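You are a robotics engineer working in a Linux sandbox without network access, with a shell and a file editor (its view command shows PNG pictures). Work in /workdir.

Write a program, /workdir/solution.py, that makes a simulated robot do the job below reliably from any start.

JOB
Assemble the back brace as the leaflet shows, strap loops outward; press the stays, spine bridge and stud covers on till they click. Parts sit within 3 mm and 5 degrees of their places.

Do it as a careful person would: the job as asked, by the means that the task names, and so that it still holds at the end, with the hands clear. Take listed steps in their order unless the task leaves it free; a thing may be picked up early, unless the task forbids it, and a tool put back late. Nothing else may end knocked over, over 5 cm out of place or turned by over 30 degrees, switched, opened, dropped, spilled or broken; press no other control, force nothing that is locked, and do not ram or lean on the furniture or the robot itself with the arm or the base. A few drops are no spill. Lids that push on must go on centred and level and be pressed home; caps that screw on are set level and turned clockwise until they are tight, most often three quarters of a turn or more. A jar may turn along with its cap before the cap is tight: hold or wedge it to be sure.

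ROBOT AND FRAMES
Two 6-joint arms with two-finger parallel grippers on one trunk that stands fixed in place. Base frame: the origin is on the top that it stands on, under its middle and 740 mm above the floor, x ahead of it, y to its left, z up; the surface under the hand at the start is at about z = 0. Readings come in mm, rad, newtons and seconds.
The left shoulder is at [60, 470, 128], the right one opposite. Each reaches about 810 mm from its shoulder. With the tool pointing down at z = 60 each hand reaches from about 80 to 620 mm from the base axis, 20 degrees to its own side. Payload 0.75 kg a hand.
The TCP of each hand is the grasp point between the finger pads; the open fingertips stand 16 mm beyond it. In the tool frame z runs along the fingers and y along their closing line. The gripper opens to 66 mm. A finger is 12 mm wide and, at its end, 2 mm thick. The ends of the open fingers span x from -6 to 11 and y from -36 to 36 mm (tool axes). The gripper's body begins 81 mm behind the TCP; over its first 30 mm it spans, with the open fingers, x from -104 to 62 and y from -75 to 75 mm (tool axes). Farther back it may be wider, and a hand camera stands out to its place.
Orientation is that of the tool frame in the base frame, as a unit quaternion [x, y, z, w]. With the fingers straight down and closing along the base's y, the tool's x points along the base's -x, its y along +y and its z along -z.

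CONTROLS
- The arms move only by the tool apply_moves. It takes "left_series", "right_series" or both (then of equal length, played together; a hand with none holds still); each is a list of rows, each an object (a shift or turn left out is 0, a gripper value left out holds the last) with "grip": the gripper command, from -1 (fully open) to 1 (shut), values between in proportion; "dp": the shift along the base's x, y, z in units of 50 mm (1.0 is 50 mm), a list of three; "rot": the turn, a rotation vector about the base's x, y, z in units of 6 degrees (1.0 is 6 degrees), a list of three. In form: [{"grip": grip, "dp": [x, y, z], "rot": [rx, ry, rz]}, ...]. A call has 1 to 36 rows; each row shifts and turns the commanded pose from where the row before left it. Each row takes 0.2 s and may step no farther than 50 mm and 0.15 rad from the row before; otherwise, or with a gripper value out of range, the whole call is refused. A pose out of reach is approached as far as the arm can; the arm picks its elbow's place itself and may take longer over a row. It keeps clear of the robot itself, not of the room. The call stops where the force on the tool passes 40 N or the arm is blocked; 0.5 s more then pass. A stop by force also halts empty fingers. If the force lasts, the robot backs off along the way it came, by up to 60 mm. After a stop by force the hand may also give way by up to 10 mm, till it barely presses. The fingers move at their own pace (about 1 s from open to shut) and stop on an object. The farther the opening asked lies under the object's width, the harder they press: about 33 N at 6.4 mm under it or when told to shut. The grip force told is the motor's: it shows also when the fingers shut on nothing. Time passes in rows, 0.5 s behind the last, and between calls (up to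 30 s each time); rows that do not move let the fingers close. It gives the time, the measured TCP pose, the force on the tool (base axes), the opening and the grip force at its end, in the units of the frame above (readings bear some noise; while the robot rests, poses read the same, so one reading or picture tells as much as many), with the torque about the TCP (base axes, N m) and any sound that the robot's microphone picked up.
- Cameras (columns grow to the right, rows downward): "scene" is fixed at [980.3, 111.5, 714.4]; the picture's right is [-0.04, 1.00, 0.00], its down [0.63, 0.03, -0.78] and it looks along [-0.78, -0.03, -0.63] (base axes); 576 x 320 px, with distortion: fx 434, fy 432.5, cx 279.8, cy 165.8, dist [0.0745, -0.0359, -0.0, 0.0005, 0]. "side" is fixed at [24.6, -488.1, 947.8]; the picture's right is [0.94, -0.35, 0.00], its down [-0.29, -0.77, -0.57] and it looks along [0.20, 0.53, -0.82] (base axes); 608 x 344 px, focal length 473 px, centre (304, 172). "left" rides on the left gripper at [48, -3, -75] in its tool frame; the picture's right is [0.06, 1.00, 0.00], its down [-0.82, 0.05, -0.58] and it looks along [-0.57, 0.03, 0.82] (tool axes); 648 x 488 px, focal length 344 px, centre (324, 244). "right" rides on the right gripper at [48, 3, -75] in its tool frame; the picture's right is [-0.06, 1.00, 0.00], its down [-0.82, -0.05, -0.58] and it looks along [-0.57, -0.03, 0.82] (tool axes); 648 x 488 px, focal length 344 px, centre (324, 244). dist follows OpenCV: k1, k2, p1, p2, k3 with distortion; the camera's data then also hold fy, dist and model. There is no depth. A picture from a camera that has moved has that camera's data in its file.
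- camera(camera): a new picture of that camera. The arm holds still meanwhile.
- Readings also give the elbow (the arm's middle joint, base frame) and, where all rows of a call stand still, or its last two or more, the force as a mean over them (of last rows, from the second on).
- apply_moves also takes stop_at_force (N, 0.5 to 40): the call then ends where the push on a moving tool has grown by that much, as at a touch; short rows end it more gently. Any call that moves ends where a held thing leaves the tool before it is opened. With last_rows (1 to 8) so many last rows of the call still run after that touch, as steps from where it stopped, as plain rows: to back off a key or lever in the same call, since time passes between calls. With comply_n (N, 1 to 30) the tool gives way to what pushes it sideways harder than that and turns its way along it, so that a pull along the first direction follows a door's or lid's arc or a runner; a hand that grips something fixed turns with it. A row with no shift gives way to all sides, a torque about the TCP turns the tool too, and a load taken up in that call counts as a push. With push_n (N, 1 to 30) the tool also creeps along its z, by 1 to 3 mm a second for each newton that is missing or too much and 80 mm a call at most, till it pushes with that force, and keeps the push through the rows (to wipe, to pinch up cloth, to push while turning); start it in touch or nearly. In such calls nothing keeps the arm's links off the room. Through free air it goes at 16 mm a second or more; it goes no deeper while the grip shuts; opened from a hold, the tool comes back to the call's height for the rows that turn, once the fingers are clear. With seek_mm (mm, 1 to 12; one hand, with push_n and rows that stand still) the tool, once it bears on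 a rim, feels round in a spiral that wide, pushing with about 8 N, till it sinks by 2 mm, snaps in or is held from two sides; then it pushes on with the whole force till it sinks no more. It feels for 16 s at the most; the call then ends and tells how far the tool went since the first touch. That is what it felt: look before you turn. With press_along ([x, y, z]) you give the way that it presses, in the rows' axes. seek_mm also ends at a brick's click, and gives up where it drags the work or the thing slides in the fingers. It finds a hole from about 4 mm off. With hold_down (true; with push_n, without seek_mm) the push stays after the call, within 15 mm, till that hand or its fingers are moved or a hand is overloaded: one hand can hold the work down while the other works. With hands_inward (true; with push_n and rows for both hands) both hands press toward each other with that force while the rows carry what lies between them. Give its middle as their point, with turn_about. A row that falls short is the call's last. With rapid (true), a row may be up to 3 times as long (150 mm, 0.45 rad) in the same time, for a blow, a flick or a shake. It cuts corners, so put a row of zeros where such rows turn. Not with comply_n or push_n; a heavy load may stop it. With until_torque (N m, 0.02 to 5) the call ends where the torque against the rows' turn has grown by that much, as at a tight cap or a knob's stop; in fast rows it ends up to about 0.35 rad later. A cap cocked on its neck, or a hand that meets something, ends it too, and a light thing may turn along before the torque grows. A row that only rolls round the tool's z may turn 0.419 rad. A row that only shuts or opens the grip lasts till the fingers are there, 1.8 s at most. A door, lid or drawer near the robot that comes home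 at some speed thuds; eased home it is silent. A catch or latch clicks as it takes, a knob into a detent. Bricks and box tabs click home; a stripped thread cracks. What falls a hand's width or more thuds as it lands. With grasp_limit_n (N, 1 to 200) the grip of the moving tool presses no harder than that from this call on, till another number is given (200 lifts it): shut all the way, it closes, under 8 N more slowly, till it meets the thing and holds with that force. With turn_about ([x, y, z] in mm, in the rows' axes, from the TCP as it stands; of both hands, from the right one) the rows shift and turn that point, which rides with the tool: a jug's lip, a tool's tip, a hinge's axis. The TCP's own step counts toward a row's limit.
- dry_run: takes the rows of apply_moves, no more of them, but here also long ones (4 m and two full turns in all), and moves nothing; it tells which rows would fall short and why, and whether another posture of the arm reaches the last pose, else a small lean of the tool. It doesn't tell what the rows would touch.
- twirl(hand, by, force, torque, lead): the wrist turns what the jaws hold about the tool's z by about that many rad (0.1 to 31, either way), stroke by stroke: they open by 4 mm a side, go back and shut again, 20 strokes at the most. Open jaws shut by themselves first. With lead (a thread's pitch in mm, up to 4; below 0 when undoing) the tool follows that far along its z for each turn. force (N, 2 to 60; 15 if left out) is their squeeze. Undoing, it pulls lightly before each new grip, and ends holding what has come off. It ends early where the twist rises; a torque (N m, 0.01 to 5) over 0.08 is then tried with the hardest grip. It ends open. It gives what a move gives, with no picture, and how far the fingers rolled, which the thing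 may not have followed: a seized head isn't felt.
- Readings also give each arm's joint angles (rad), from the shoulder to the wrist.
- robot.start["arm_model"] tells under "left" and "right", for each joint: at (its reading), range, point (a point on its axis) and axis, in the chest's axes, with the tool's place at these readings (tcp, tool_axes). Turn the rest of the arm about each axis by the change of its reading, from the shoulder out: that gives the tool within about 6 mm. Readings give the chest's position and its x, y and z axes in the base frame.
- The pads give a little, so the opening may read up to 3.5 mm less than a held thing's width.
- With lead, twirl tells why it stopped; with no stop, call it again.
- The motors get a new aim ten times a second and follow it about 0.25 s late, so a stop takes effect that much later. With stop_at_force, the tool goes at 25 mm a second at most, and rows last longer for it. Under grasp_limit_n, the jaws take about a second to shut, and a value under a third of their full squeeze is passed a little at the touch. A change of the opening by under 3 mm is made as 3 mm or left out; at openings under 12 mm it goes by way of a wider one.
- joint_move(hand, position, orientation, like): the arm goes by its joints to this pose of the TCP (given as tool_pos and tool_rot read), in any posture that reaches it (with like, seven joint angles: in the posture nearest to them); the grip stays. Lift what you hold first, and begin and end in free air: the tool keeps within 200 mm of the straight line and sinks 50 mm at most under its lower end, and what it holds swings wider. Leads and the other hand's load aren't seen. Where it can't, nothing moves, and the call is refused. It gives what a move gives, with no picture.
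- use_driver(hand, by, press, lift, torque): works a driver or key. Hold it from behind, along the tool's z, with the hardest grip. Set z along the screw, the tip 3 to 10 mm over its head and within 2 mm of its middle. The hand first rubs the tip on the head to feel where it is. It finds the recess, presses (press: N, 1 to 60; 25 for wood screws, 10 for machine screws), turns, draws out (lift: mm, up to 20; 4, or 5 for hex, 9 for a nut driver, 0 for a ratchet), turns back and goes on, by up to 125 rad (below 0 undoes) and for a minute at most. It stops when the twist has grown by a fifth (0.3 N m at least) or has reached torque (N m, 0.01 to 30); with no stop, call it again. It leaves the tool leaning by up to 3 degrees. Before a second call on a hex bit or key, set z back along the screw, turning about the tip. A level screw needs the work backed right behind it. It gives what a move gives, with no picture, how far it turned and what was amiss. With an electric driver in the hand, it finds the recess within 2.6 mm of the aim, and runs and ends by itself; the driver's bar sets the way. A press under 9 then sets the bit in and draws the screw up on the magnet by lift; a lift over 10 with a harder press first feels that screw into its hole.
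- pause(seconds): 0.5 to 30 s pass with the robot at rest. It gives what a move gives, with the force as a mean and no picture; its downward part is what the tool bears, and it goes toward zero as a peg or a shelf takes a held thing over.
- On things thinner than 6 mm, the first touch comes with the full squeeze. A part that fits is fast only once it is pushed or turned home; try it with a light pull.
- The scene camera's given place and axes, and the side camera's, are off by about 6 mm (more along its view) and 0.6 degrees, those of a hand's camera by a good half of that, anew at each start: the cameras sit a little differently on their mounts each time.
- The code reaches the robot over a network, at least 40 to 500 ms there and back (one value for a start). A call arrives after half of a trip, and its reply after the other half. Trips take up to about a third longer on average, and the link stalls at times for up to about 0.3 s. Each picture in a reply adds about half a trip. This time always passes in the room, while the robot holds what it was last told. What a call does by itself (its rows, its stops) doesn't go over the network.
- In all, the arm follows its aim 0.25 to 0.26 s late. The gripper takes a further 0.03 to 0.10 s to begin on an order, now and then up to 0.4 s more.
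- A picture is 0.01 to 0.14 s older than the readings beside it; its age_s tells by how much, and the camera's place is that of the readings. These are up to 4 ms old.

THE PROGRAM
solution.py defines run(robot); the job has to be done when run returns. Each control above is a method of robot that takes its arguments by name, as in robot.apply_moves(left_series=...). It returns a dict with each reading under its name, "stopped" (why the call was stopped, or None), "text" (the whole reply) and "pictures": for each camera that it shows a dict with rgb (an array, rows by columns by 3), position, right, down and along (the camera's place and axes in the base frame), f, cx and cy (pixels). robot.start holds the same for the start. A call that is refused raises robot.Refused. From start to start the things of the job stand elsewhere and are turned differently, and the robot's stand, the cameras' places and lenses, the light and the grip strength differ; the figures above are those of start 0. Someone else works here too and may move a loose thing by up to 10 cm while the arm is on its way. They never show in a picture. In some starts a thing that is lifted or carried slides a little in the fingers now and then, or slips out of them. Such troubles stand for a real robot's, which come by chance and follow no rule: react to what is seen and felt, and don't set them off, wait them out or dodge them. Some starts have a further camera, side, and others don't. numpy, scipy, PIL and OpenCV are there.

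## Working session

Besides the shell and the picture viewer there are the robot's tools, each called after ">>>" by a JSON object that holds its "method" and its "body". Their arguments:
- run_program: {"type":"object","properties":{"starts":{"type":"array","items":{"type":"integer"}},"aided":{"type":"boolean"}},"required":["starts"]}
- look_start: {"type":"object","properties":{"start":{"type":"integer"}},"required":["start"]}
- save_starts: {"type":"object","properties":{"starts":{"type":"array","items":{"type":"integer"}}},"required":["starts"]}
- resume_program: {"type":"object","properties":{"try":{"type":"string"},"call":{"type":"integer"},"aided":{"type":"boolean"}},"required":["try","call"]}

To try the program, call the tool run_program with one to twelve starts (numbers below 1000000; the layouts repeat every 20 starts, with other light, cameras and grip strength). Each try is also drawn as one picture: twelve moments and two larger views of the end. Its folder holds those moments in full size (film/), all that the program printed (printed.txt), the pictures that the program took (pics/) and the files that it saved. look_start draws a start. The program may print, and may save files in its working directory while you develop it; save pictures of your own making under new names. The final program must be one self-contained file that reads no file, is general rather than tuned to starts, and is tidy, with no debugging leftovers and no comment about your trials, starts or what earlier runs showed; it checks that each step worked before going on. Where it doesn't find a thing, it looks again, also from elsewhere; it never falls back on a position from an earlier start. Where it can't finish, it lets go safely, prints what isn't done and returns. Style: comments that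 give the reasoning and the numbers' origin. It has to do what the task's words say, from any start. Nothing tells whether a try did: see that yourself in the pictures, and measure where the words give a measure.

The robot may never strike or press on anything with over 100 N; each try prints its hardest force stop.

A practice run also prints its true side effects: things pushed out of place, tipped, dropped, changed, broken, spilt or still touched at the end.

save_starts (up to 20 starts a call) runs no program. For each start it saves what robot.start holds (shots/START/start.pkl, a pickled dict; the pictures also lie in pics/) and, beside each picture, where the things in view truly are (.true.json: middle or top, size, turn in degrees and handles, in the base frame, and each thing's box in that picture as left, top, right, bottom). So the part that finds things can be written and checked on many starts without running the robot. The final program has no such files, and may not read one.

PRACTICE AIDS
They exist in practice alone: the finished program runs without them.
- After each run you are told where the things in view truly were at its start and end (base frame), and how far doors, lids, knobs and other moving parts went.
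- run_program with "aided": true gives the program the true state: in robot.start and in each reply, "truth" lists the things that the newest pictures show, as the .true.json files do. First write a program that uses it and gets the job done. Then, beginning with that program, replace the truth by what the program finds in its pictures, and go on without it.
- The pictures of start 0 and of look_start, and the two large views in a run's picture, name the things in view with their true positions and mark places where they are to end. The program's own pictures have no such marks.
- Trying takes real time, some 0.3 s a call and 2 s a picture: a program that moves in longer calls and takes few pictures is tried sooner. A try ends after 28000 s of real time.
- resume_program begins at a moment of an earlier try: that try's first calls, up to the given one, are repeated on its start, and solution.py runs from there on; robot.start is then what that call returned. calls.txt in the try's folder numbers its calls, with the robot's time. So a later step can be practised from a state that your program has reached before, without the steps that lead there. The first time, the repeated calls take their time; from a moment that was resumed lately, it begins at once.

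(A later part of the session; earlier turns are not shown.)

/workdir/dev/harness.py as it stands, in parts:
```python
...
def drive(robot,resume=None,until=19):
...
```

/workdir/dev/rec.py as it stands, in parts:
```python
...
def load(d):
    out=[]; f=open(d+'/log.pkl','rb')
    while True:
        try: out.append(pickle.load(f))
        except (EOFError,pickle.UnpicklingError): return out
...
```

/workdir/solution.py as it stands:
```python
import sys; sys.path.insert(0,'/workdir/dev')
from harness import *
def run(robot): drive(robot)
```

>>> {"method": "run_program", "body": {"starts": [0], "aided": true}}

```text
start 0: the program ran to its end; ended at 1307 s after 839 calls; force stops 0; side effects: none; picture: runs/022_start0/film.png
truly, at the start (base frame, mm): pulley carrier middle [405.0, -128.0, 24.0], turned -90.0 degrees; lace pulley middle [171.0, 56.0, 4.0], turned 90.0 degrees; lace pulley middle [262.0, -242.0, 13.0], turned -96.0 degrees; lace pulley middle [116.0, -140.0, 4.0], turned -172.0 degrees; pulley cover middle [405.0, -215.0, 24.0], turned -90.0 degrees; pulley carrier middle [405.0, 222.0, 24.0], turned -90.0 degrees; lace pulley middle [190.0, -180.0, 13.0], turned 22.0 degrees; lace pulley middle [207.0, -47.0, 13.0], turned 158.0 degrees; lace pulley middle [123.0, -76.0, 4.0], turned -83.0 degrees; pulley cover middle [287.0, -298.0, 20.0], turned -103.0 degrees; short stay middle [405.0, 376.0, 21.0], turned -90.0 degrees; long stay middle [405.0, 420.0, 21.0], turned -90.0 degrees; long stay middle [405.0, 332.0, 21.0], turned -90.0 degrees; short stay middle [405.0, 288.0, 21.0], turned -90.0 degrees; stud cover middle [153.0, 215.0, 6.0], turned 79.0 degrees; stud cover middle [291.0, 339.0, 15.0], turned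 -84.0 degrees
truly, at the end (base frame, mm): pulley carrier middle [381.0, -44.0, 20.0], turned -90.0 degrees; lace pulley middle [412.0, 144.0, 22.0], turned 60.0 degrees; lace pulley middle [412.0, -36.0, 22.0], turned 158.0 degrees; pulley cover middle [381.0, 144.0, 25.0], turned 90.0 degrees; pulley carrier middle [381.0, 152.0, 20.0], turned 90.0 degrees; lace pulley middle [381.0, 144.0, 22.0], turned -173.0 degrees; lace pulley middle [350.0, 145.0, 22.0], turned -28.0 degrees; pulley cover middle [380.0, -36.0, 25.0], turned -90.0 degrees; short stay middle [380.0, 102.0, 17.0], turned -90.0 degrees; long stay middle [380.0, 70.0, 17.0], turned -90.0 degrees; long stay middle [380.0, 38.0, 17.0], turned -90.0 degrees; short stay middle [380.0, 6.0, 17.0], turned -90.0 degrees; stud cover middle [320.0, -36.0, 38.0], turned 94.0 degrees; stud cover middle [440.0, 144.0, 38.0], turned -100.0 degrees; stud cover middle [320.0, 144.0, 38.0], turned 112.0 degrees; stud cover middle [440.0, -36.0, 38.0], turned -52.0 degrees
-0.3] z 0.2
   lowered 3.2 @813 z 37.9 F [-3.  4. 12.] w 16.6    [[-1.8,-0.6,-10.1],[-1.5,-0.6,-8.6],[-0.3,0.0,-6.9],[-0.3,0.3,-4.2],[-0.3,0.3,-3.3],[-0.3,0.5,-3.3],[-0.4,0.9,-3.2]]
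   seated #82 68 0.79 0.71 [ 0.4 -0.4  2.5 -0.1  0.2 -0. ] z 32.4
   touch (0, np.float64(12.0), 0, 0) 3.6 @832 z 44.5 F [ 3.  3. 11.] w 0.0    [[-0.5,-1.6,-6.1],[-0.5,-1.2,-4.1],[-0.7,-1.2,-3.6],[-0.8,-1.2,-3.6],[-0.9,-1.2,-3.6]]
   pushed 29 @835 z 43.4 F [ 0.  0. 21.] w 0.0 [-0.8 -0.5 -2.5]  snap 

















































































































































































































































































































































































































































































































































































































































































































































































































































































































































































































































































































































































































































































































































































































































































































































































































































































































































































































































































































































































































































































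done 19 cpu 34
```

```bash
cd /workdir && grep -v '^$' runs/022*/printed.txt | cut -c1-260
```

```text
   stock 19 of 19 [('ulley', -264, -195, 0, 0), ('ulley', -257, -131, 0, 0), ('cover', -168, 262, 9, 0), ('ulley', -173, -102, 8, 0), ('cover', -113, 247, 9, 0), ('ulley', -209, 2, 0, 0), ('ulley', -191, -235, 9, 0), ('cover', -89, 285, 9, 0), ('ulley', -119, 
0 long stay ('left', (-22, np.float64(2.0), 0, 0), np.float64(3.3), True)
   lying #24 188 0.97 0.88 [ 1.1 -0.6 -0.6  0.1  0.1 -0. ] z 16.2
   down @64 z 17.5 F [-0.  0.  2.] w 25.9 [-0.5 -0.2  0.7]   
   shut @65 z 17.3 F [-1. -1.  3.] w 12.8    
   held #25 160 0.88 0.79 [ 0.6  0.1  0.2 -0.1  0.1 -0.2] z 42.2
   panel #25 156 0.99 0.96 [-0.1 -0.   0.1 -0.  -0.  -0.1] z 0.1
   lowered 1.5 @81 z 14.7 F [ 0.  0. 11.] w 12.8    [[-0.9,0.6,-7.0],[-0.5,0.0,-5.2],[-0.1,0.0,-2.2],[-0.5,0.2,-1.6],[-0.7,0.4,-1.6],[-1.1,0.4,-1.5]]
   seated #26 183 1.0 1.0 [ 1.2 -0.7  0.6  0.1  0.1  0. ] z 13.1
   touch (0, np.float64(9.0), 90, 0) 1.8 @99 z 22.3 F [-3.  5.  8.] w 21.8    [[0.4,-0.9,-2.1],[0.2,-0.7,-1.9],[0.0,-0.6,-1.9],[-0.1,-0.5,-1.8]]
   pushed 29 @102 z 21.0 F [ 1. -1. 21.] w 21.8 [ 0.2 -0.8 -0.5]  snap 
1 long stay ('left', (-22, np.float64(2.0), 0, 10), np.float64(3.6), True)
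   lying #27 163 1.0 1.0 [ 0.2 -0.2  0.3  0.2  0.1 -0. ] z 16.0
   down @112 z 18.9 F [1. 2. 3.] w 25.9 [ 0.1 -0.7  0. ]   
   shut @113 z 18.6 F [ 1. -1.  4.] w 12.8    
   held #28 144 0.86 0.66 [ 0.5  0.1  0.3 -0.1  0.  -0.2] z 44.0
   panel #28 171 0.98 0.95 [ 0.3 -0.4  0.1  0.  -0.   0.1] z 0.1
   lowered 1.7 @128 z 16.3 F [-2.  3.  6.] w 12.8    [[-0.4,-0.3,-6.8],[-0.1,-0.2,-5.5],[-0.6,0.7,-5.2],[-1.0,0.9,-4.7],[-1.2,0.2,-1.7],[-1.5,0.4,-1.7]]
   seated #29 166 1.0 1.0 [ 1.3 -0.4  0.  -0.1 -0.7  0.3] z 12.5
   touch (0, np.float64(9.0), 90, 10) 1.6 @146 z 23.0 F [-3.  3. 10.] w 21.8    [[-0.6,-0.7,-3.2],[-0.8,-0.6,-2.0],[-1.0,-0.4,-1.6],[-1.0,-0.3,-1.6],[-1.1,-0.2,-1.6]]
   pushed 36 @151 z 21.6 F [-2. -3. 27.] w 21.4 [-0.2 -1.6 -0.4]  snap 
2 short stay ('left', (0, np.float64(2.0), 0, 0), np.float64(3.1), True)
   lying #30 144 0.99 0.97 [ 0.4 -0.8 -0.6  0.1 -0.1  0.1] z 16.3
   down @161 z 18.5 F [1. 0. 2.] w 26.6 [ 0.  -0.3 -0.2]   
   shut @162 z 18.3 F [1. 0. 6.] w 12.8    
   held #31 119 0.78 0.54 [ 0.5  0.1  0.2 -0.1  0.   0.2] z 42.6
   panel #31 154 0.98 0.92 [ 0.1  0.3 -0.1 -0.   0.   0. ] z -0.1
   lowered 1.7 @178 z 16.0 F [ 0.  0. 11.] w 12.8    [[0.1,0.1,-5.5],[-0.2,0.2,-4.7],[-0.2,-0.0,-2.0],[-0.4,0.3,-1.7],[-0.7,0.3,-1.6],[-0.9,0.5,-1.7]]
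   seated #32 143 1.0 1.0 [ 0.6 -0.6  1.1  0.1  0.3  0. ] z 13.6
   touch (0, np.float64(9.0), 90, 0) 1.6 @197 z 22.1 F [-2.  3. 10.] w 21.8    [[0.1,0.1,-2.8],[0.4,-0.3,-1.8],[0.3,-0.2,-1.8],[-0.1,-0.1,-1.7],[-0.4,0.2,-1.6]]
   pushed 24 @199 z 20.8 F [-1.  2. 13.] w 21.8 [ 0.  -0.3 -0.3]  snap 
3 short stay ('left', (-15, np.float64(2.0), 0, 18), np.float64(4.2), True)
   lying #33 131 0.99 0.97 [ 0.1 -0.4 -0.4  0.1  0.1 -0. ] z 16.1
   down @209 z 19.1 F [0. 1. 2.] w 26.6 [-0.8 -0.9  0.5]   
   shut @210 z 19.0 F [0. 0. 2.] w 12.8    
   held #34 115 0.83 0.47 [ 0.9  0.1  0.4 -0.2  0.1 -0.3] z 45.5
   panel #34 172 0.98 0.94 [ 0.7 -0.5  0.3 -0.   0.  -0. ] z 0.3
   lowered 1.4 @226 z 16.4 F [-3.  4.  8.] w 12.8    [[0.3,-0.5,-4.6],[-0.2,-0.4,-2.8],[-0.3,-0.2,-1.7],[-0.6,0.2,-1.7],[-0.9,0.3,-1.7],[-0.8,0.4,-1.4]]
   seated #35 132 1.0 1.0 [ 1.2 -0.2  0.2 -0.  -0.5  0.3] z 12.7
   touch (0, np.float64(9.0), 90, 18) 1.9 @244 z 23.9 F [-1.  1.  9.] w 21.8    [[-0.3,-0.5,-3.8],[-1.0,0.2,-2.3],[-1.1,0.4,-2.2],[-1.1,0.5,-2.1],[-1.2,0.6,-1.9]]
   pushed 36 @249 z 23.0 F [  3. -11.  28.] w 21.1 [ 0.  -1.5 -1.2]  snap 
4 spine bridge ('left', (0, np.float64(2.0), 0, 10), np.float64(3.3), True)
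   lying #36 150 1.0 1.0 [ 0.1 -0.2  0.5 -0.1 -0.2  0. ] z 17.4
   down @259 z 20.4 F [ 0. -0.  2.] w 48.0 [-0.9 -0.4 -0.1]   
   shut @260 z 20.2 F [-0.  2.  1.] w 35.1    
   held #37 142 0.94 0.52 [ 0.2  0.2 -0.  -0.   0.   0. ] z 54.0
   panel #37 157 0.85 0.65 [-0.2  1.1  0.  -0.  -0.  -0. ] z 0.0
   lowered 2.5 @275 z 25.9 F [-3.  4.  9.] w 35.1    [[-0.6,-0.2,-9.1],[-0.1,-0.3,-6.3],[-0.4,0.0,-4.2],[-0.3,0.2,-2.6],[-0.3,0.5,-2.5],[-0.4,0.6,-2.5]]
   seated #38 154 1.0 1.0 [-0.  -0.   2.3  0.1  0.2  0.2] z 22.8
   touch (0, np.float64(9.2), 0, 10) 2.6 @292 z 32.2 F [-2.  2. 14.] w 21.8    [[-0.9,-1.3,-3.5],[-0.9,-1.2,-3.0],[-0.9,-0.9,-2.7],[-0.9,-0.8,-2.6]]
   pushed 29 @295 z 31.5 F [ 1. -6. 20.] w 21.4 [-0.2 -1.6 -2. ]  snap 
5 pulley carrier ('left', (-50, np.float64(0.8), 0, 10), np.float64(6.9), True)
   lying #39 394 0.88 0.71 [ 0.3 -0.2  1.3  0.1 -0.3 -0.1] z 17.2
   down @305 z 19.1 F [1. 0. 2.] w 48.0 [ 0.3 -0.1 -0.1]   
   shut @306 z 19.0 F [ 0. -0.  4.] w 34.8    
   travel 80 False @306 z 19.0 F [ 0. -0.  4.] w 34.8    
   held #40 325 0.75 0.47 [ 0.1  0.3  0.   0.  -0.   0.2] z 61.6
   panel #40 79 0.97 0.95 [-0.1  0.3  0.   0.  -0.   0.1] z 0.0
   lowered 1.2 @330 z 15.1 F [0. 0. 4.] w 34.8    [[0.8,0.2,-26.0],[0.4,0.6,-25.3],[-0.7,0.7,-25.0],[-0.5,0.6,-23.2],[-0.3,0.7,-21.0],[-0.2,0.4,-19.0],[0.0,0.5,-17.8],[-0.2,0.4,-16.2],[-0.3,0.4,-13.5],[-0.4,0.8,-11.9],[-0.4,0.4,-9.0],[-0.3,0.2,-7.0],[-0.4,0.5,
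   seated #41 354 0.89 0.54 [-0.4 -0.4  1.2 -0.5  0.3  0.4] z 13.7
6 pulley carrier ('right', (42, np.float64(-1.5), 180, 10), np.float64(4.2), True)
   lying #42 366 0.87 0.54 [-0.1  0.1  0.4 -0.2 -0.3  0. ] z 17.4
   down @345 z 17.2 F [-1. -1.  1.] w 48.0 [ 0.5 -0.4 -0.3]   
   shut @346 z 16.6 F [-1.  1.  6.] w 34.8    
   held #43 318 0.76 0.49 [-0.1 -0.2 -0.6 -0.   0.2  0.1] z 63.5
   panel #43 82 0.94 0.86 [ 0.2 -0.6  0.1  0.  -0.   0. ] z 0.1
   lowered 2.4 @364 z 14.6 F [1. 0. 2.] w 34.8    [[-0.0,-0.6,-28.0],[0.4,0.1,-25.1],[0.2,-0.1,-23.6],[0.2,0.1,-21.3],[-0.2,-0.6,-17.3],[0.1,-0.8,-12.8],[0.3,-0.7,-9.2],[0.5,-0.1,-5.1],[0.4,-0.1,-2.4]]
   seated #44 357 0.9 0.64 [ 0.6 -0.4  1.1 -0.7 -0.4 -0.1] z 13.6
7 pulley ('left', (0, np.float64(1.2), 0, 0), np.float64(3.2), True)
   lying #45 63 0.87 0.73 [ 0.4  0.1  0.2 -0.  -0.1  0. ] z -0.2
   down @379 z 0.9 F [ 1. -0.  2.] w 33.8 [-0.1  0.2  0.1]   
   shut @380 z -0.0 F [-0.  3.  3.] w 19.3    
   held #46 44 0.68 0.26 [-0.6  0.1  0.1 -0.   0.3  0. ] z 51.3
   panel #46 103 0.92 0.77 [ 0.1  0.1 -0.1  0.   0.   0.2] z -0.1
   carrier #46 156 0.9 0.69 [-0.1 -0.1  0.3  0.  -0.   0.4] z 12.8
   lowered 2.0 @394 z 18.8 F [-2.  2.  1.] w 19.3    [[1.5,-0.2,-10.0],[0.8,-0.0,-7.5],[0.5,0.3,-5.7],[0.2,0.4,-2.0]]
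   seated #47 63 0.89 0.75 [-0.5 -0.3  1.6  0.1 -0.3 -0. ] z 18.4
8 pulley ('left', (0, np.float64(1.2), 0, 10), np.float64(3.3), True)
   lying #48 64 0.97 0.92 [ 0.3 -0.   0.2 -0.   0.1  0. ] z 8.7
   down @407 z 11.3 F [-0.  2.  2.] w 34.0 [ 1.  -1.  -0.6]   
   shut @408 z 10.9 F [-1.  1.  4.] w 19.9    
   held #49 45 0.73 0.35 [-0.2  0.2  0.4  0.   0.2  0. ] z 53.5
   panel #49 89 0.98 0.79 [ 0.1  0.2 -0.  -0.  -0.  -0.1] z -0.0
   carrier #49 214 0.94 0.77 [-0.3 -0.2  0.4  0.   0.   0.2] z 12.9
   lowered 1.2 @423 z 19.9 F [ 1. -0.  6.] w 19.9    [[0.4,0.5,-10.7],[0.2,0.7,-8.7],[-0.4,0.7,-6.7],[0.1,0.7,-4.6],[0.5,0.2,-2.3],[0.5,-0.1,-1.2]]
   seated #50 64 0.94 0.88 [-0.2 -0.5  1.8 -0.1 -0.3  0. ] z 18.6
9 pulley ('left', (0, np.float64(1.2), 0, 10), np.float64(3.3), True)
   lying #51 63 0.94 0.91 [-0.  -0.1 -0.1  0.1  0.  -0. ] z -0.4
   down @436 z 1.6 F [-0.  0.  2.] w 33.9 [ 0.1 -0.   0. ]   
   shut @437 z 0.9 F [ 1. -3.  6.] w 19.8    
   held #52 44 0.86 0.53 [ 0.5  0.1  0.6 -0.1  0.1 -0. ] z 54.3
   panel #52 109 1.0 1.0 [-0.3  0.  -0.1  0.   0.  -0.1] z -0.1
   carrier #52 199 0.95 0.8 [-0.5 -0.2  0.3 -0.1  0.   0. ] z 12.8
   lowered 1.7 @452 z 19.2 F [-0. -1.  3.] w 19.8    [[0.2,-1.4,-9.0],[-0.3,-0.8,-8.4],[-0.9,-0.0,-6.5],[-1.4,0.6,-5.5],[-1.5,0.5,-2.8],[-1.5,0.7,-1.7]]
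   seated #53 61 0.92 0.76 [ 0.8  0.6  1.9  0.3 -0.6  0. ] z 18.7
10 pulley ('right', (0, np.float64(1.2), 0, 18), np.float64(3.8), True)
   lying #54 65 0.92 0.87 [-0.   0.4 -0.2 -0.   0.1 -0. ] z -0.3
   down @467 z 2.7 F [2. 0. 3.] w 33.8 [-0.4  1.1 -0.2]   
   shut @468 z 2.3 F [ 0. -1.  6.] w 20.8    
   held #55 47 0.79 0.45 [-0.8  0.  -0.4 -0.   0.5 -0. ] z 53.5
   panel #55 105 0.96 0.91 [ 0.3 -0.4 -0.  -0.   0.  -0. ] z -0.0
   carrier #55 208 0.91 0.65 [-0.1 -0.5  0.3 -0.   0.1 -0.2] z 12.8
   lowered 1.0 @483 z 20.8 F [-2. -2.  7.] w 20.8    [[-0.7,0.8,-11.3],[-0.1,0.5,-7.5],[-0.0,0.5,-5.6],[-0.6,-0.1,-2.6],[-0.8,0.0,-1.5],[-0.9,0.0,-1.0]]
   seated #56 64 0.92 0.75 [ 0.4 -0.4  1.5 -0.1 -0.1  0. ] z 18.3
11 pulley ('right', (0, np.float64(1.2), 0, 10), np.float64(3.3), True)
   lying #57 63 0.87 0.77 [ 0.2 -0.1  0.2 -0.  -0.1  0. ] z 8.9
   down @496 z 11.3 F [2. 1. 2.] w 33.8 [-0.5 -0.  -0.3]   
   shut @497 z 9.7 F [ 1. -0.  0.] w 19.9    
   held #58 44 0.84 0.55 [-0.2  0.1 -0.2 -0.1  0.3 -0. ] z 55.7
   panel #58 91 0.98 0.91 [ 0.   0.4  0.1  0.  -0.  -0. ] z 0.1
   carrier #58 223 0.95 0.86 [-0.5 -0.6  0.5 -0.1 -0.   0. ] z 13.0
   lowered 2.5 @510 z 20.2 F [0. 0. 3.] w 19.9    [[1.0,0.9,-6.9],[1.2,1.2,-5.0],[-0.1,0.5,-4.1],[-0.1,0.4,-2.5]]
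   seated #59 64 0.91 0.77 [-0.6 -0.6  1.8 -0.2 -0.3  0. ] z 18.6
12 pulley ('right', (0, np.float64(1.2), 0, 10), np.float64(3.3), True)
   lying #60 63 0.89 0.84 [ 0.2  0.1 -0.1  0.   0.   0. ] z 8.8
   down @523 z 10.4 F [0. 0. 2.] w 34.0 [-0.1  0.2  0.4]   
   shut @524 z 9.8 F [0. 0. 6.] w 19.8    
   held #61 44 0.84 0.48 [-0.3  0.   0.2 -0.1  0.2 -0. ] z 55.7
   panel #61 113 1.0 1.0 [ 0.  -0.   0.1 -0.   0.   0.1] z 0.1
   carrier #61 198 0.97 0.93 [-0.4 -0.2  0.4 -0.1 -0.   0. ] z 12.9
   lowered 2.1 @538 z 19.8 F [0. 0. 2.] w 19.8    [[0.1,0.0,-11.0],[-0.2,-0.0,-10.0],[0.3,0.7,-7.4],[0.4,1.1,-5.1],[0.1,0.3,-2.1]]
   seated #62 63 0.92 0.83 [-0.8 -0.4  1.5 -0.2 -0.2  0. ] z 18.3
13 pulley cover ('right', (0, np.float64(5.0), 0, 0), np.float64(3.1), False)
   lying #63 189 1.0 1.0 [-1.2 -0.5  1.5  0.2  0.2  0.1] z 17.4
   down @551 z 21.4 F [-1.  0.  0.] w 47.9 [1.  0.3 1.1]   
   shut @552 z 21.2 F [-3. -3.  2.] w 34.8    
   held #64 167 1.0 1.0 [ 0.7  0.1 -0.6 -0.2  0.3  0.2] z 24.6
   lowered -0.1 @564 z 4.2 F [1. 2. 4.] w 34.8    [[-0.6,0.0,-1.2],[-0.8,0.2,0.1]]
13 pulley cover ('left', (0, np.float64(5.0), 0, 0), np.float64(3.1), True)
   lying #65 182 1.0 1.0 [ 0.1 -0.4  0.4 -0.  -0.1  0.1] z 0.4
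   down @578 z 5.7 F [-0. -1.  1.] w 47.9 [-0.3  0.2 -0.3]   
   shut @579 z 5.5 F [-1. -1.  3.] w 34.8    
   held #66 166 0.99 0.99 [ 0.5  0.1 -0.4 -0.  -0.   0.1] z 64.0
   panel #66 43 0.98 0.94 [-0.3  0.1  0.1  0.  -0.   0. ] z 0.1
   lowered 1.5 @598 z 23.7 F [-1.  0. 11.] w 34.8    [[-0.7,0.5,-22.1],[-0.2,0.0,-20.1],[-0.4,0.3,-18.2],[0.1,-0.6,-14.0],[-0.3,-0.1,-10.7],[-0.3,-0.3,-6.6],[-0.5,-0.2,-2.9],[-0.6,-0.3,-1.7],[-0.8,-0.2,-1.6],[-0.9,0.0,-1.5]]
   seated #67 173 1.0 1.0 [-0.3  0.5  1.8 -0.1 -0.  -0.2] z 18.6
14 pulley cover ('right', (-25, np.float64(5.0), 0, 18), np.float64(4.3), True)
   travel 80 False @605 z 246.5 F [2. 2. 2.] w 65.8    
   lying #68 183 1.0 1.0 [ 0.3 -0.5  0.7 -1.   0.  -0. ] z 13.9
   down @614 z 19.5 F [0. 0. 2.] w 47.9 [-0.8  0.4 -0.5]   
   shut @615 z 19.3 F [-1. -2.  3.] w 34.9    
   held #69 188 0.95 0.73 [ 0.5  0.5 -0.7 -0.  -0.1  0.7] z 64.9
   panel #69 59 0.9 0.87 [ 0.4 -0.3 -0.   0.   0.  -0.1] z -0.0
   lowered 1.0 @635 z 25.2 F [-0.  2. 11.] w 34.9    [[0.6,0.5,-22.3],[0.3,0.3,-20.8],[0.2,-0.1,-17.5],[-0.2,-0.6,-14.0],[-0.4,-0.9,-9.7],[-0.4,-0.9,-6.3],[-0.1,-0.8,-1.7],[-0.3,-0.9,-0.9],[-0.3,-0.9,-0.9],[-0.5,-1.1,-0.9],[-0.5,-1.1,-1.0]]
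   seated #70 165 1.0 1.0 [-0.6  1.2  1.6 -0.1  0.2 -0. ] z 18.4
15 stud cover ('left', (0, np.float64(3.0), 0, 0), np.float64(3.0), True)
   lying #71 68 0.99 0.97 [ 0.1 -0.4 -0.1  0.   0.  -0.1] z 8.8
   down @650 z 12.2 F [0. 1. 1.] w 29.8 [ 0.4 -0.6 -0.4]   
   shut @651 z 11.4 F [0. 0. 4.] w 16.6    
   held #72 43 0.7 0.51 [ 0.4  0.1 -0.  -0.   0.   0. ] z 68.3
   panel #72 89 0.99 0.98 [-0.   0.7 -0.1 -0.   0.   0. ] z -0.1
   lowered 2.9 @667 z 35.4 F [ 2. -2. 11.] w 16.6    [[-0.3,-0.3,-10.1],[-0.2,-0.5,-8.6],[-0.2,-0.3,-7.4],[-0.2,-0.1,-4.9],[-0.1,0.0,-3.2],[-0.3,0.3,-3.1],[-0.5,0.4,-2.9]]
   seated #73 72 0.92 0.78 [-0.2  0.2  2.5 -0.   0.1  0. ] z 32.4
   touch (0, np.float64(12.0), 0, 0) 4.1 @684 z 45.0 F [-2.  0. 10.] w 0.0    [[0.0,-0.6,-4.2],[-0.1,-0.5,-4.1],[-0.4,-0.2,-4.1],[-0.4,-0.1,-4.1]]
   pushed 33 @688 z 43.4 F [ 2. -3. 27.] w 0.0 [-0.  -0.2 -2.5]  snap 
16 stud cover ('left', (0, np.float64(3.0), 0, 0), np.float64(3.0), True)
   lying #74 70 1.0 1.0 [-0.  -0.2 -0.1  0.  -0.  -0.1] z 8.7
   down @698 z 11.1 F [0. 0. 1.] w 30.0 [-0.1 -0.5  0.6]   
   shut @699 z 10.3 F [ 2. -1.  3.] w 16.8    
   held #75 42 0.67 0.51 [ 0.4  0.1  0.1 -0.   0.1  0. ] z 63.5
   panel #75 105 0.78 0.36 [-0.1 -0.1 -0.  -0.   0.  -0. ] z -0.0
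   lowered 3.2 @714 z 34.6 F [-2.  1. 12.] w 16.8    [[-1.2,-1.4,-8.2],[-1.0,-0.1,-7.3],[-0.6,-0.2,-6.5],[-0.4,0.1,-3.7],[-0.5,0.2,-3.2],[-0.5,0.2,-3.2]]
   seated #76 72 0.89 0.76 [0.3 0.3 2.5 0.  0.2 0. ] z 32.4
   touch (0, np.float64(12.0), 0, 0) 3.5 @731 z 44.4 F [-1.  1. 13.] w 0.0    [[-0.8,-0.7,-3.9],[-0.9,-0.6,-3.6],[-0.8,-0.5,-3.5],[-0.8,-0.4,-3.5]]
   pushed 29 @734 z 43.3 F [ 1. -3. 23.] w 0.0 [-0.8 -0.8 -2.4]  snap 
17 stud cover ('left', (0, np.float64(3.0), 0, 34), np.float64(6.0), True)
   lying #77 68 0.91 0.85 [ 0.1  0.2 -0.2  0.2  0.1 -0.1] z 8.5
   down @744 z 16.6 F [ 2. -2.  1.] w 30.0 [-4.3  3.6 -2.3]   
   shut @745 z 16.2 F [ 1. -2.  1.] w 16.6    
   held #78 50 0.64 0.43 [-0.   0.1  0.2 -0.   0.3 -0. ] z 65.0
   panel #78 32 1.0 1.0 [ 0.1 -0.   0.   0.  -0.  -0.1] z 0.0
   lowered 3.4 @760 z 40.8 F [-2.  4.  7.] w 16.6    [[-1.2,-0.6,-10.1],[-0.8,-0.6,-9.0],[0.0,0.6,-6.8],[0.1,0.2,-4.9],[-0.0,0.7,-3.5],[-0.2,0.8,-3.4]]
   seated #79 67 0.87 0.65 [ 0.2 -0.4  3.2 -0.2  0.5  0. ] z 33.1
   touch (0, np.float64(12.0), 0, 18) 3.3 @780 z 45.8 F [ 3.  4. 10.] w 0.0    [[-0.0,-1.2,-4.6],[-0.8,-1.4,-3.9],[-1.0,-1.7,-3.4],[-1.0,-1.9,-3.2],[-0.8,-1.6,-3.3]]
   pushed 33 @784 z 45.3 F [ 9. 11. 21.] w 0.0 [ 1.3  0.6 -2.8]  snap 
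18 stud cover ('left', (0, np.float64(3.0), 0, 18), np.float64(3.8), True)
   lying #80 73 0.89 0.78 [ 0.2 -0.   0.2  0.1 -0.   0. ] z -0.3
   down @796 z 5.1 F [-1. -0.  2.] w 29.8 [ 0.1  0.3 -0.8]   
   shut @797 z 4.6 F [-1.  1.  6.] w 16.6    
   held #81 40 0.92 0.82 [ 0.5  0.2  0.   0.   0.4 -0. ] z 67.5
   panel #81 75 0.97 0.86 [-0.6 -1.4  0.2 -0.  -0.  -0.3] z 0.2
   lowered 3.2 @813 z 37.9 F [-3.  4. 12.] w 16.6    [[-1.8,-0.6,-10.1],[-1.5,-0.6,-8.6],[-0.3,0.0,-6.9],[-0.3,0.3,-4.2],[-0.3,0.3,-3.3],[-0.3,0.5,-3.3],[-0.4,0.9,-3.2]]
   seated #82 68 0.79 0.71 [ 0.4 -0.4  2.5 -0.1  0.2 -0. ] z 32.4
   touch (0, np.float64(12.0), 0, 0) 3.6 @832 z 44.5 F [ 3.  3. 11.] w 0.0    [[-0.5,-1.6,-6.1],[-0.5,-1.2,-4.1],[-0.7,-1.2,-3.6],[-0.8,-1.2,-3.6],[-0.9,-1.2,-3.6]]
   pushed 29 @835 z 43.4 F [ 0.  0. 21.] w 0.0 [-0.8 -0.5 -2.5]  snap 
done 19 cpu 34
```

View /workdir/runs/022_start0/film.png

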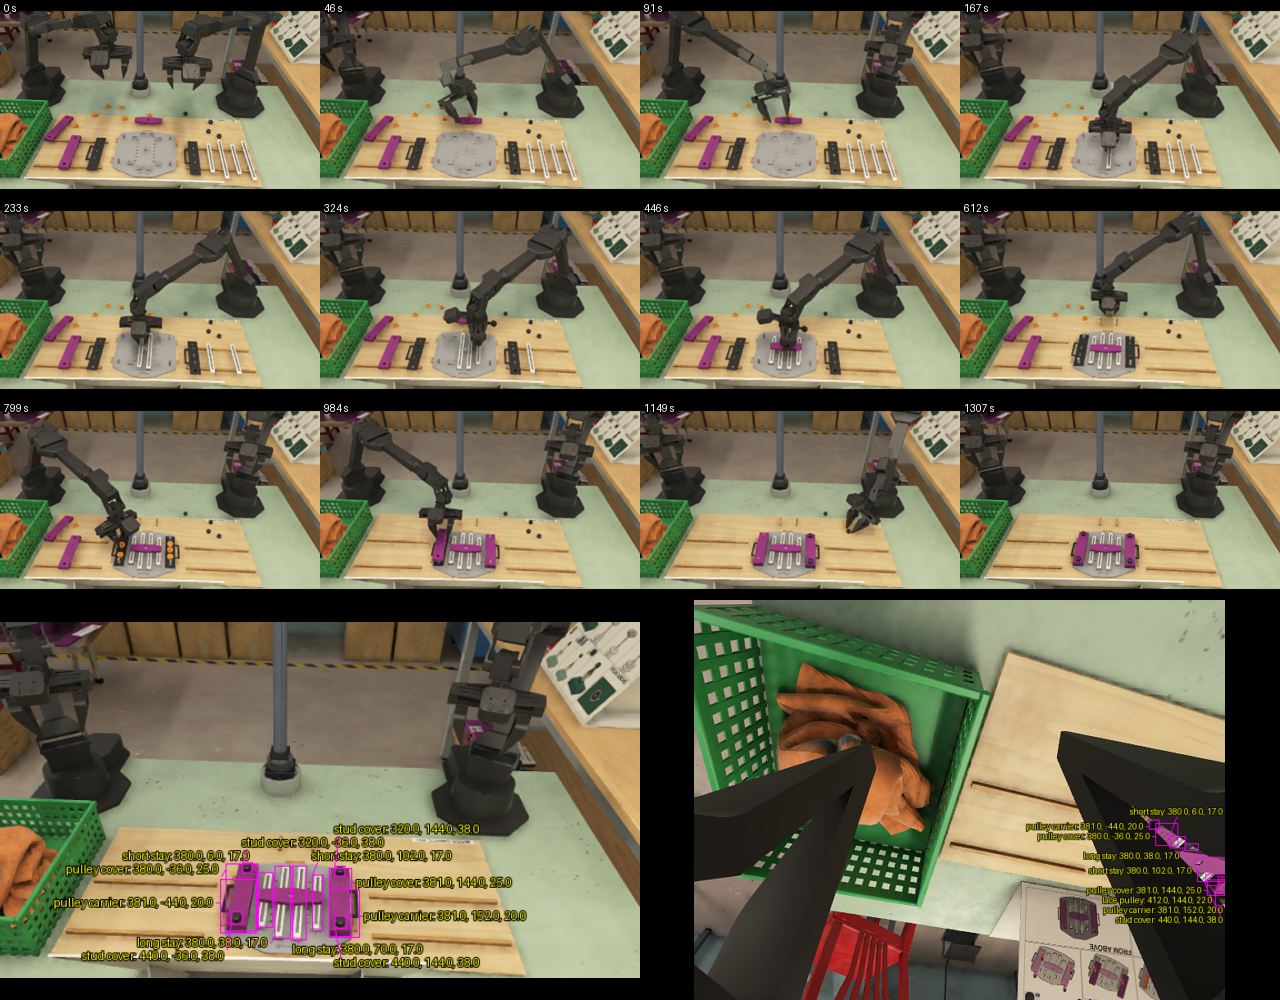

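```bash
cd /workdir
ls runs/022_start0 | grep -v fit_ | tr '\n' ' '; ls runs/022_start0/film
```

```text
calls.txt ck_0055_s0.pkl ck_0104_s1.pkl ck_0153_s2.pkl ck_0201_s3.pkl ck_0251_s4.pkl ck_0297_s5.pkl ck_0335_s6.pkl ck_0369_s7.pkl ck_0399_s8.pkl ck_0428_s9.pkl ck_0457_s10.pkl ck_0488_s11.pkl ck_0515_s12.pkl ck_0543_s13.pkl ck_0603_s14.pkl ck_0640_s15.pkl ck_0690_s16.pkl ck_0736_s17.pkl ck_0786_s18.pkl film film.png log.pkl pics printed.txt solution.py views.pkl 00_0s.png
01_46s.png
02_91s.png
03_167s.png
04_233s.png
05_324s.png
06_446s.png
07_612s.png
08_799s.png
09_984s.png
10_1149s.png
11_1307s.png
```

```bash
cd /workdir && python - <<'E'
import sys; sys.path.insert(0,'/workdir/dev')
from exp import *
from rec import load
L=load('/workdir/runs/022_start0')
for i in range(736,747):
    n,k,r=L[i]
    if n=='apply_moves': print(i,len(k['left_series']),(np.sum([x.get('dp',[0,0,0]) for x in k['left_series']],0)*50).round(1),r['left_tool_pos'],r['left_joint angles'],r['left_force'],[l for l in r['text'].split('\n') if not l.startswith(('t:','left_','right','chest'))])
print(L[0][2]['arm_model']['left']['range'])
E
grep stock runs/022_start0/printed.txt
```

```text
736 4 [ 1.4 -0.5 32.9] [326.0, 142.9, 83.7] [0.92, 0.293, 0.0, 1.672, -0.073, 1.173, 0.099] [-0.3, -0.2, -2.6] ["left joints allow a turn about the tool's z of: [3.142, -2.967]"]
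737 11 [-68.4 167.3 -14.7] [259.8, 308.6, 82.5] [0.459, -0.489, 0.0, 2.66, 0.571, 0.548, -1.108] [2.6, -2.0, 0.5] ["left joints allow a turn about the tool's z of: [1.92, -4.189]"]
739 2 [ -2.9  -2.2 -35.6] [257.9, 307.8, 49.5] [0.457, -0.37, 0.0, 2.717, 0.782, 0.428, -1.354] [0.0, 0.1, 2.0] ["left joints allow a turn about the tool's z of: [1.571, -3.142]"]
740 4 [ -0.5  -0.9 -13.9] [257.6, 306.1, 35.6] [0.466, -0.309, 0.0, 2.738, 0.918, 0.37, -1.492] [0.1, 1.8, 0.1] ["left joints allow a turn about the tool's z of: [1.571, -3.142]"]
741 3 [ 0.9 -0.6 -2.4] [257.5, 306.0, 31.8] [0.466, -0.291, 0.0, 2.738, 0.941, 0.365, -1.515] [-1.1, 1.2, 1.0] ["left joints allow a turn about the tool's z of: [1.396, -3.142]"]
742 3 [ 1.3  0.3 -1.6] [258.2, 305.3, 28.0] [0.468, -0.271, 0.0, 2.738, 0.976, 0.354, -1.55] [-2.6, 2.4, 1.6] ["left joints allow a turn about the tool's z of: [1.396, -3.142]"]
743 2 [ 0.3 -1.7 -0.9] [259.5, 302.5, 27.5] [0.468, -0.257, 0.0, 2.737, 1.045, 0.351, -1.628] [-1.6, 0.9, 1.3] ["left joints allow a turn about the tool's z of: [1.396, -3.142]"]
744 3 [ 1.9  0.9 -0. ] [261.7, 301.0, 28.7] [0.466, -0.257, 0.0, 2.738, 1.1, 0.346, -1.681] [1.5, -2.1, 0.6] ["left joints allow a turn about the tool's z of: [1.396, -3.142]"]
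745 1 [0 0 0] [261.0, 302.2, 28.4] [0.464, -0.257, 0.0, 2.738, 1.08, 0.347, -1.669] [1.0, -1.5, 0.8] ["left joints allow a turn about the tool's z of: [1.396, -3.142]"]
746 5 [ 4.6 -2.5 44. ] [264.2, 301.9, 66.6] [0.461, -0.403, 0.0, 2.674, 0.71, 0.476, -1.271] [-0.4, -1.2, -2.5] ["left joints allow a turn about the tool's z of: [1.745, -4.189]"]
[[-3.05433, 3.05433], [-1.81514, 1.22173], [0.0, 0.0], [0.03491, 3.10669], [-3.05433, 3.05433], [-1.8326, 2.19911], [-3.05433, 3.05433]]
   stock 19 of 19 [('ulley', -264, -195, 0, 0), ('ulley', -257, -131, 0, 0), ('cover', -168, 262, 9, 0), ('ulley', -173, -102, 8, 0), ('cover', -113, 247, 9, 0), ('ulley', -209, 2, 0, 0), ('ulley', -191, -235, 9, 0), ('cover', -89, 285, 9, 0), ('ulley', -119, -298, 9, 0), ('cover', -94, -354, 13, 3), ('cover', 25, -270, 16, 0), ('cover', -227, 160, 0, 0)]
```

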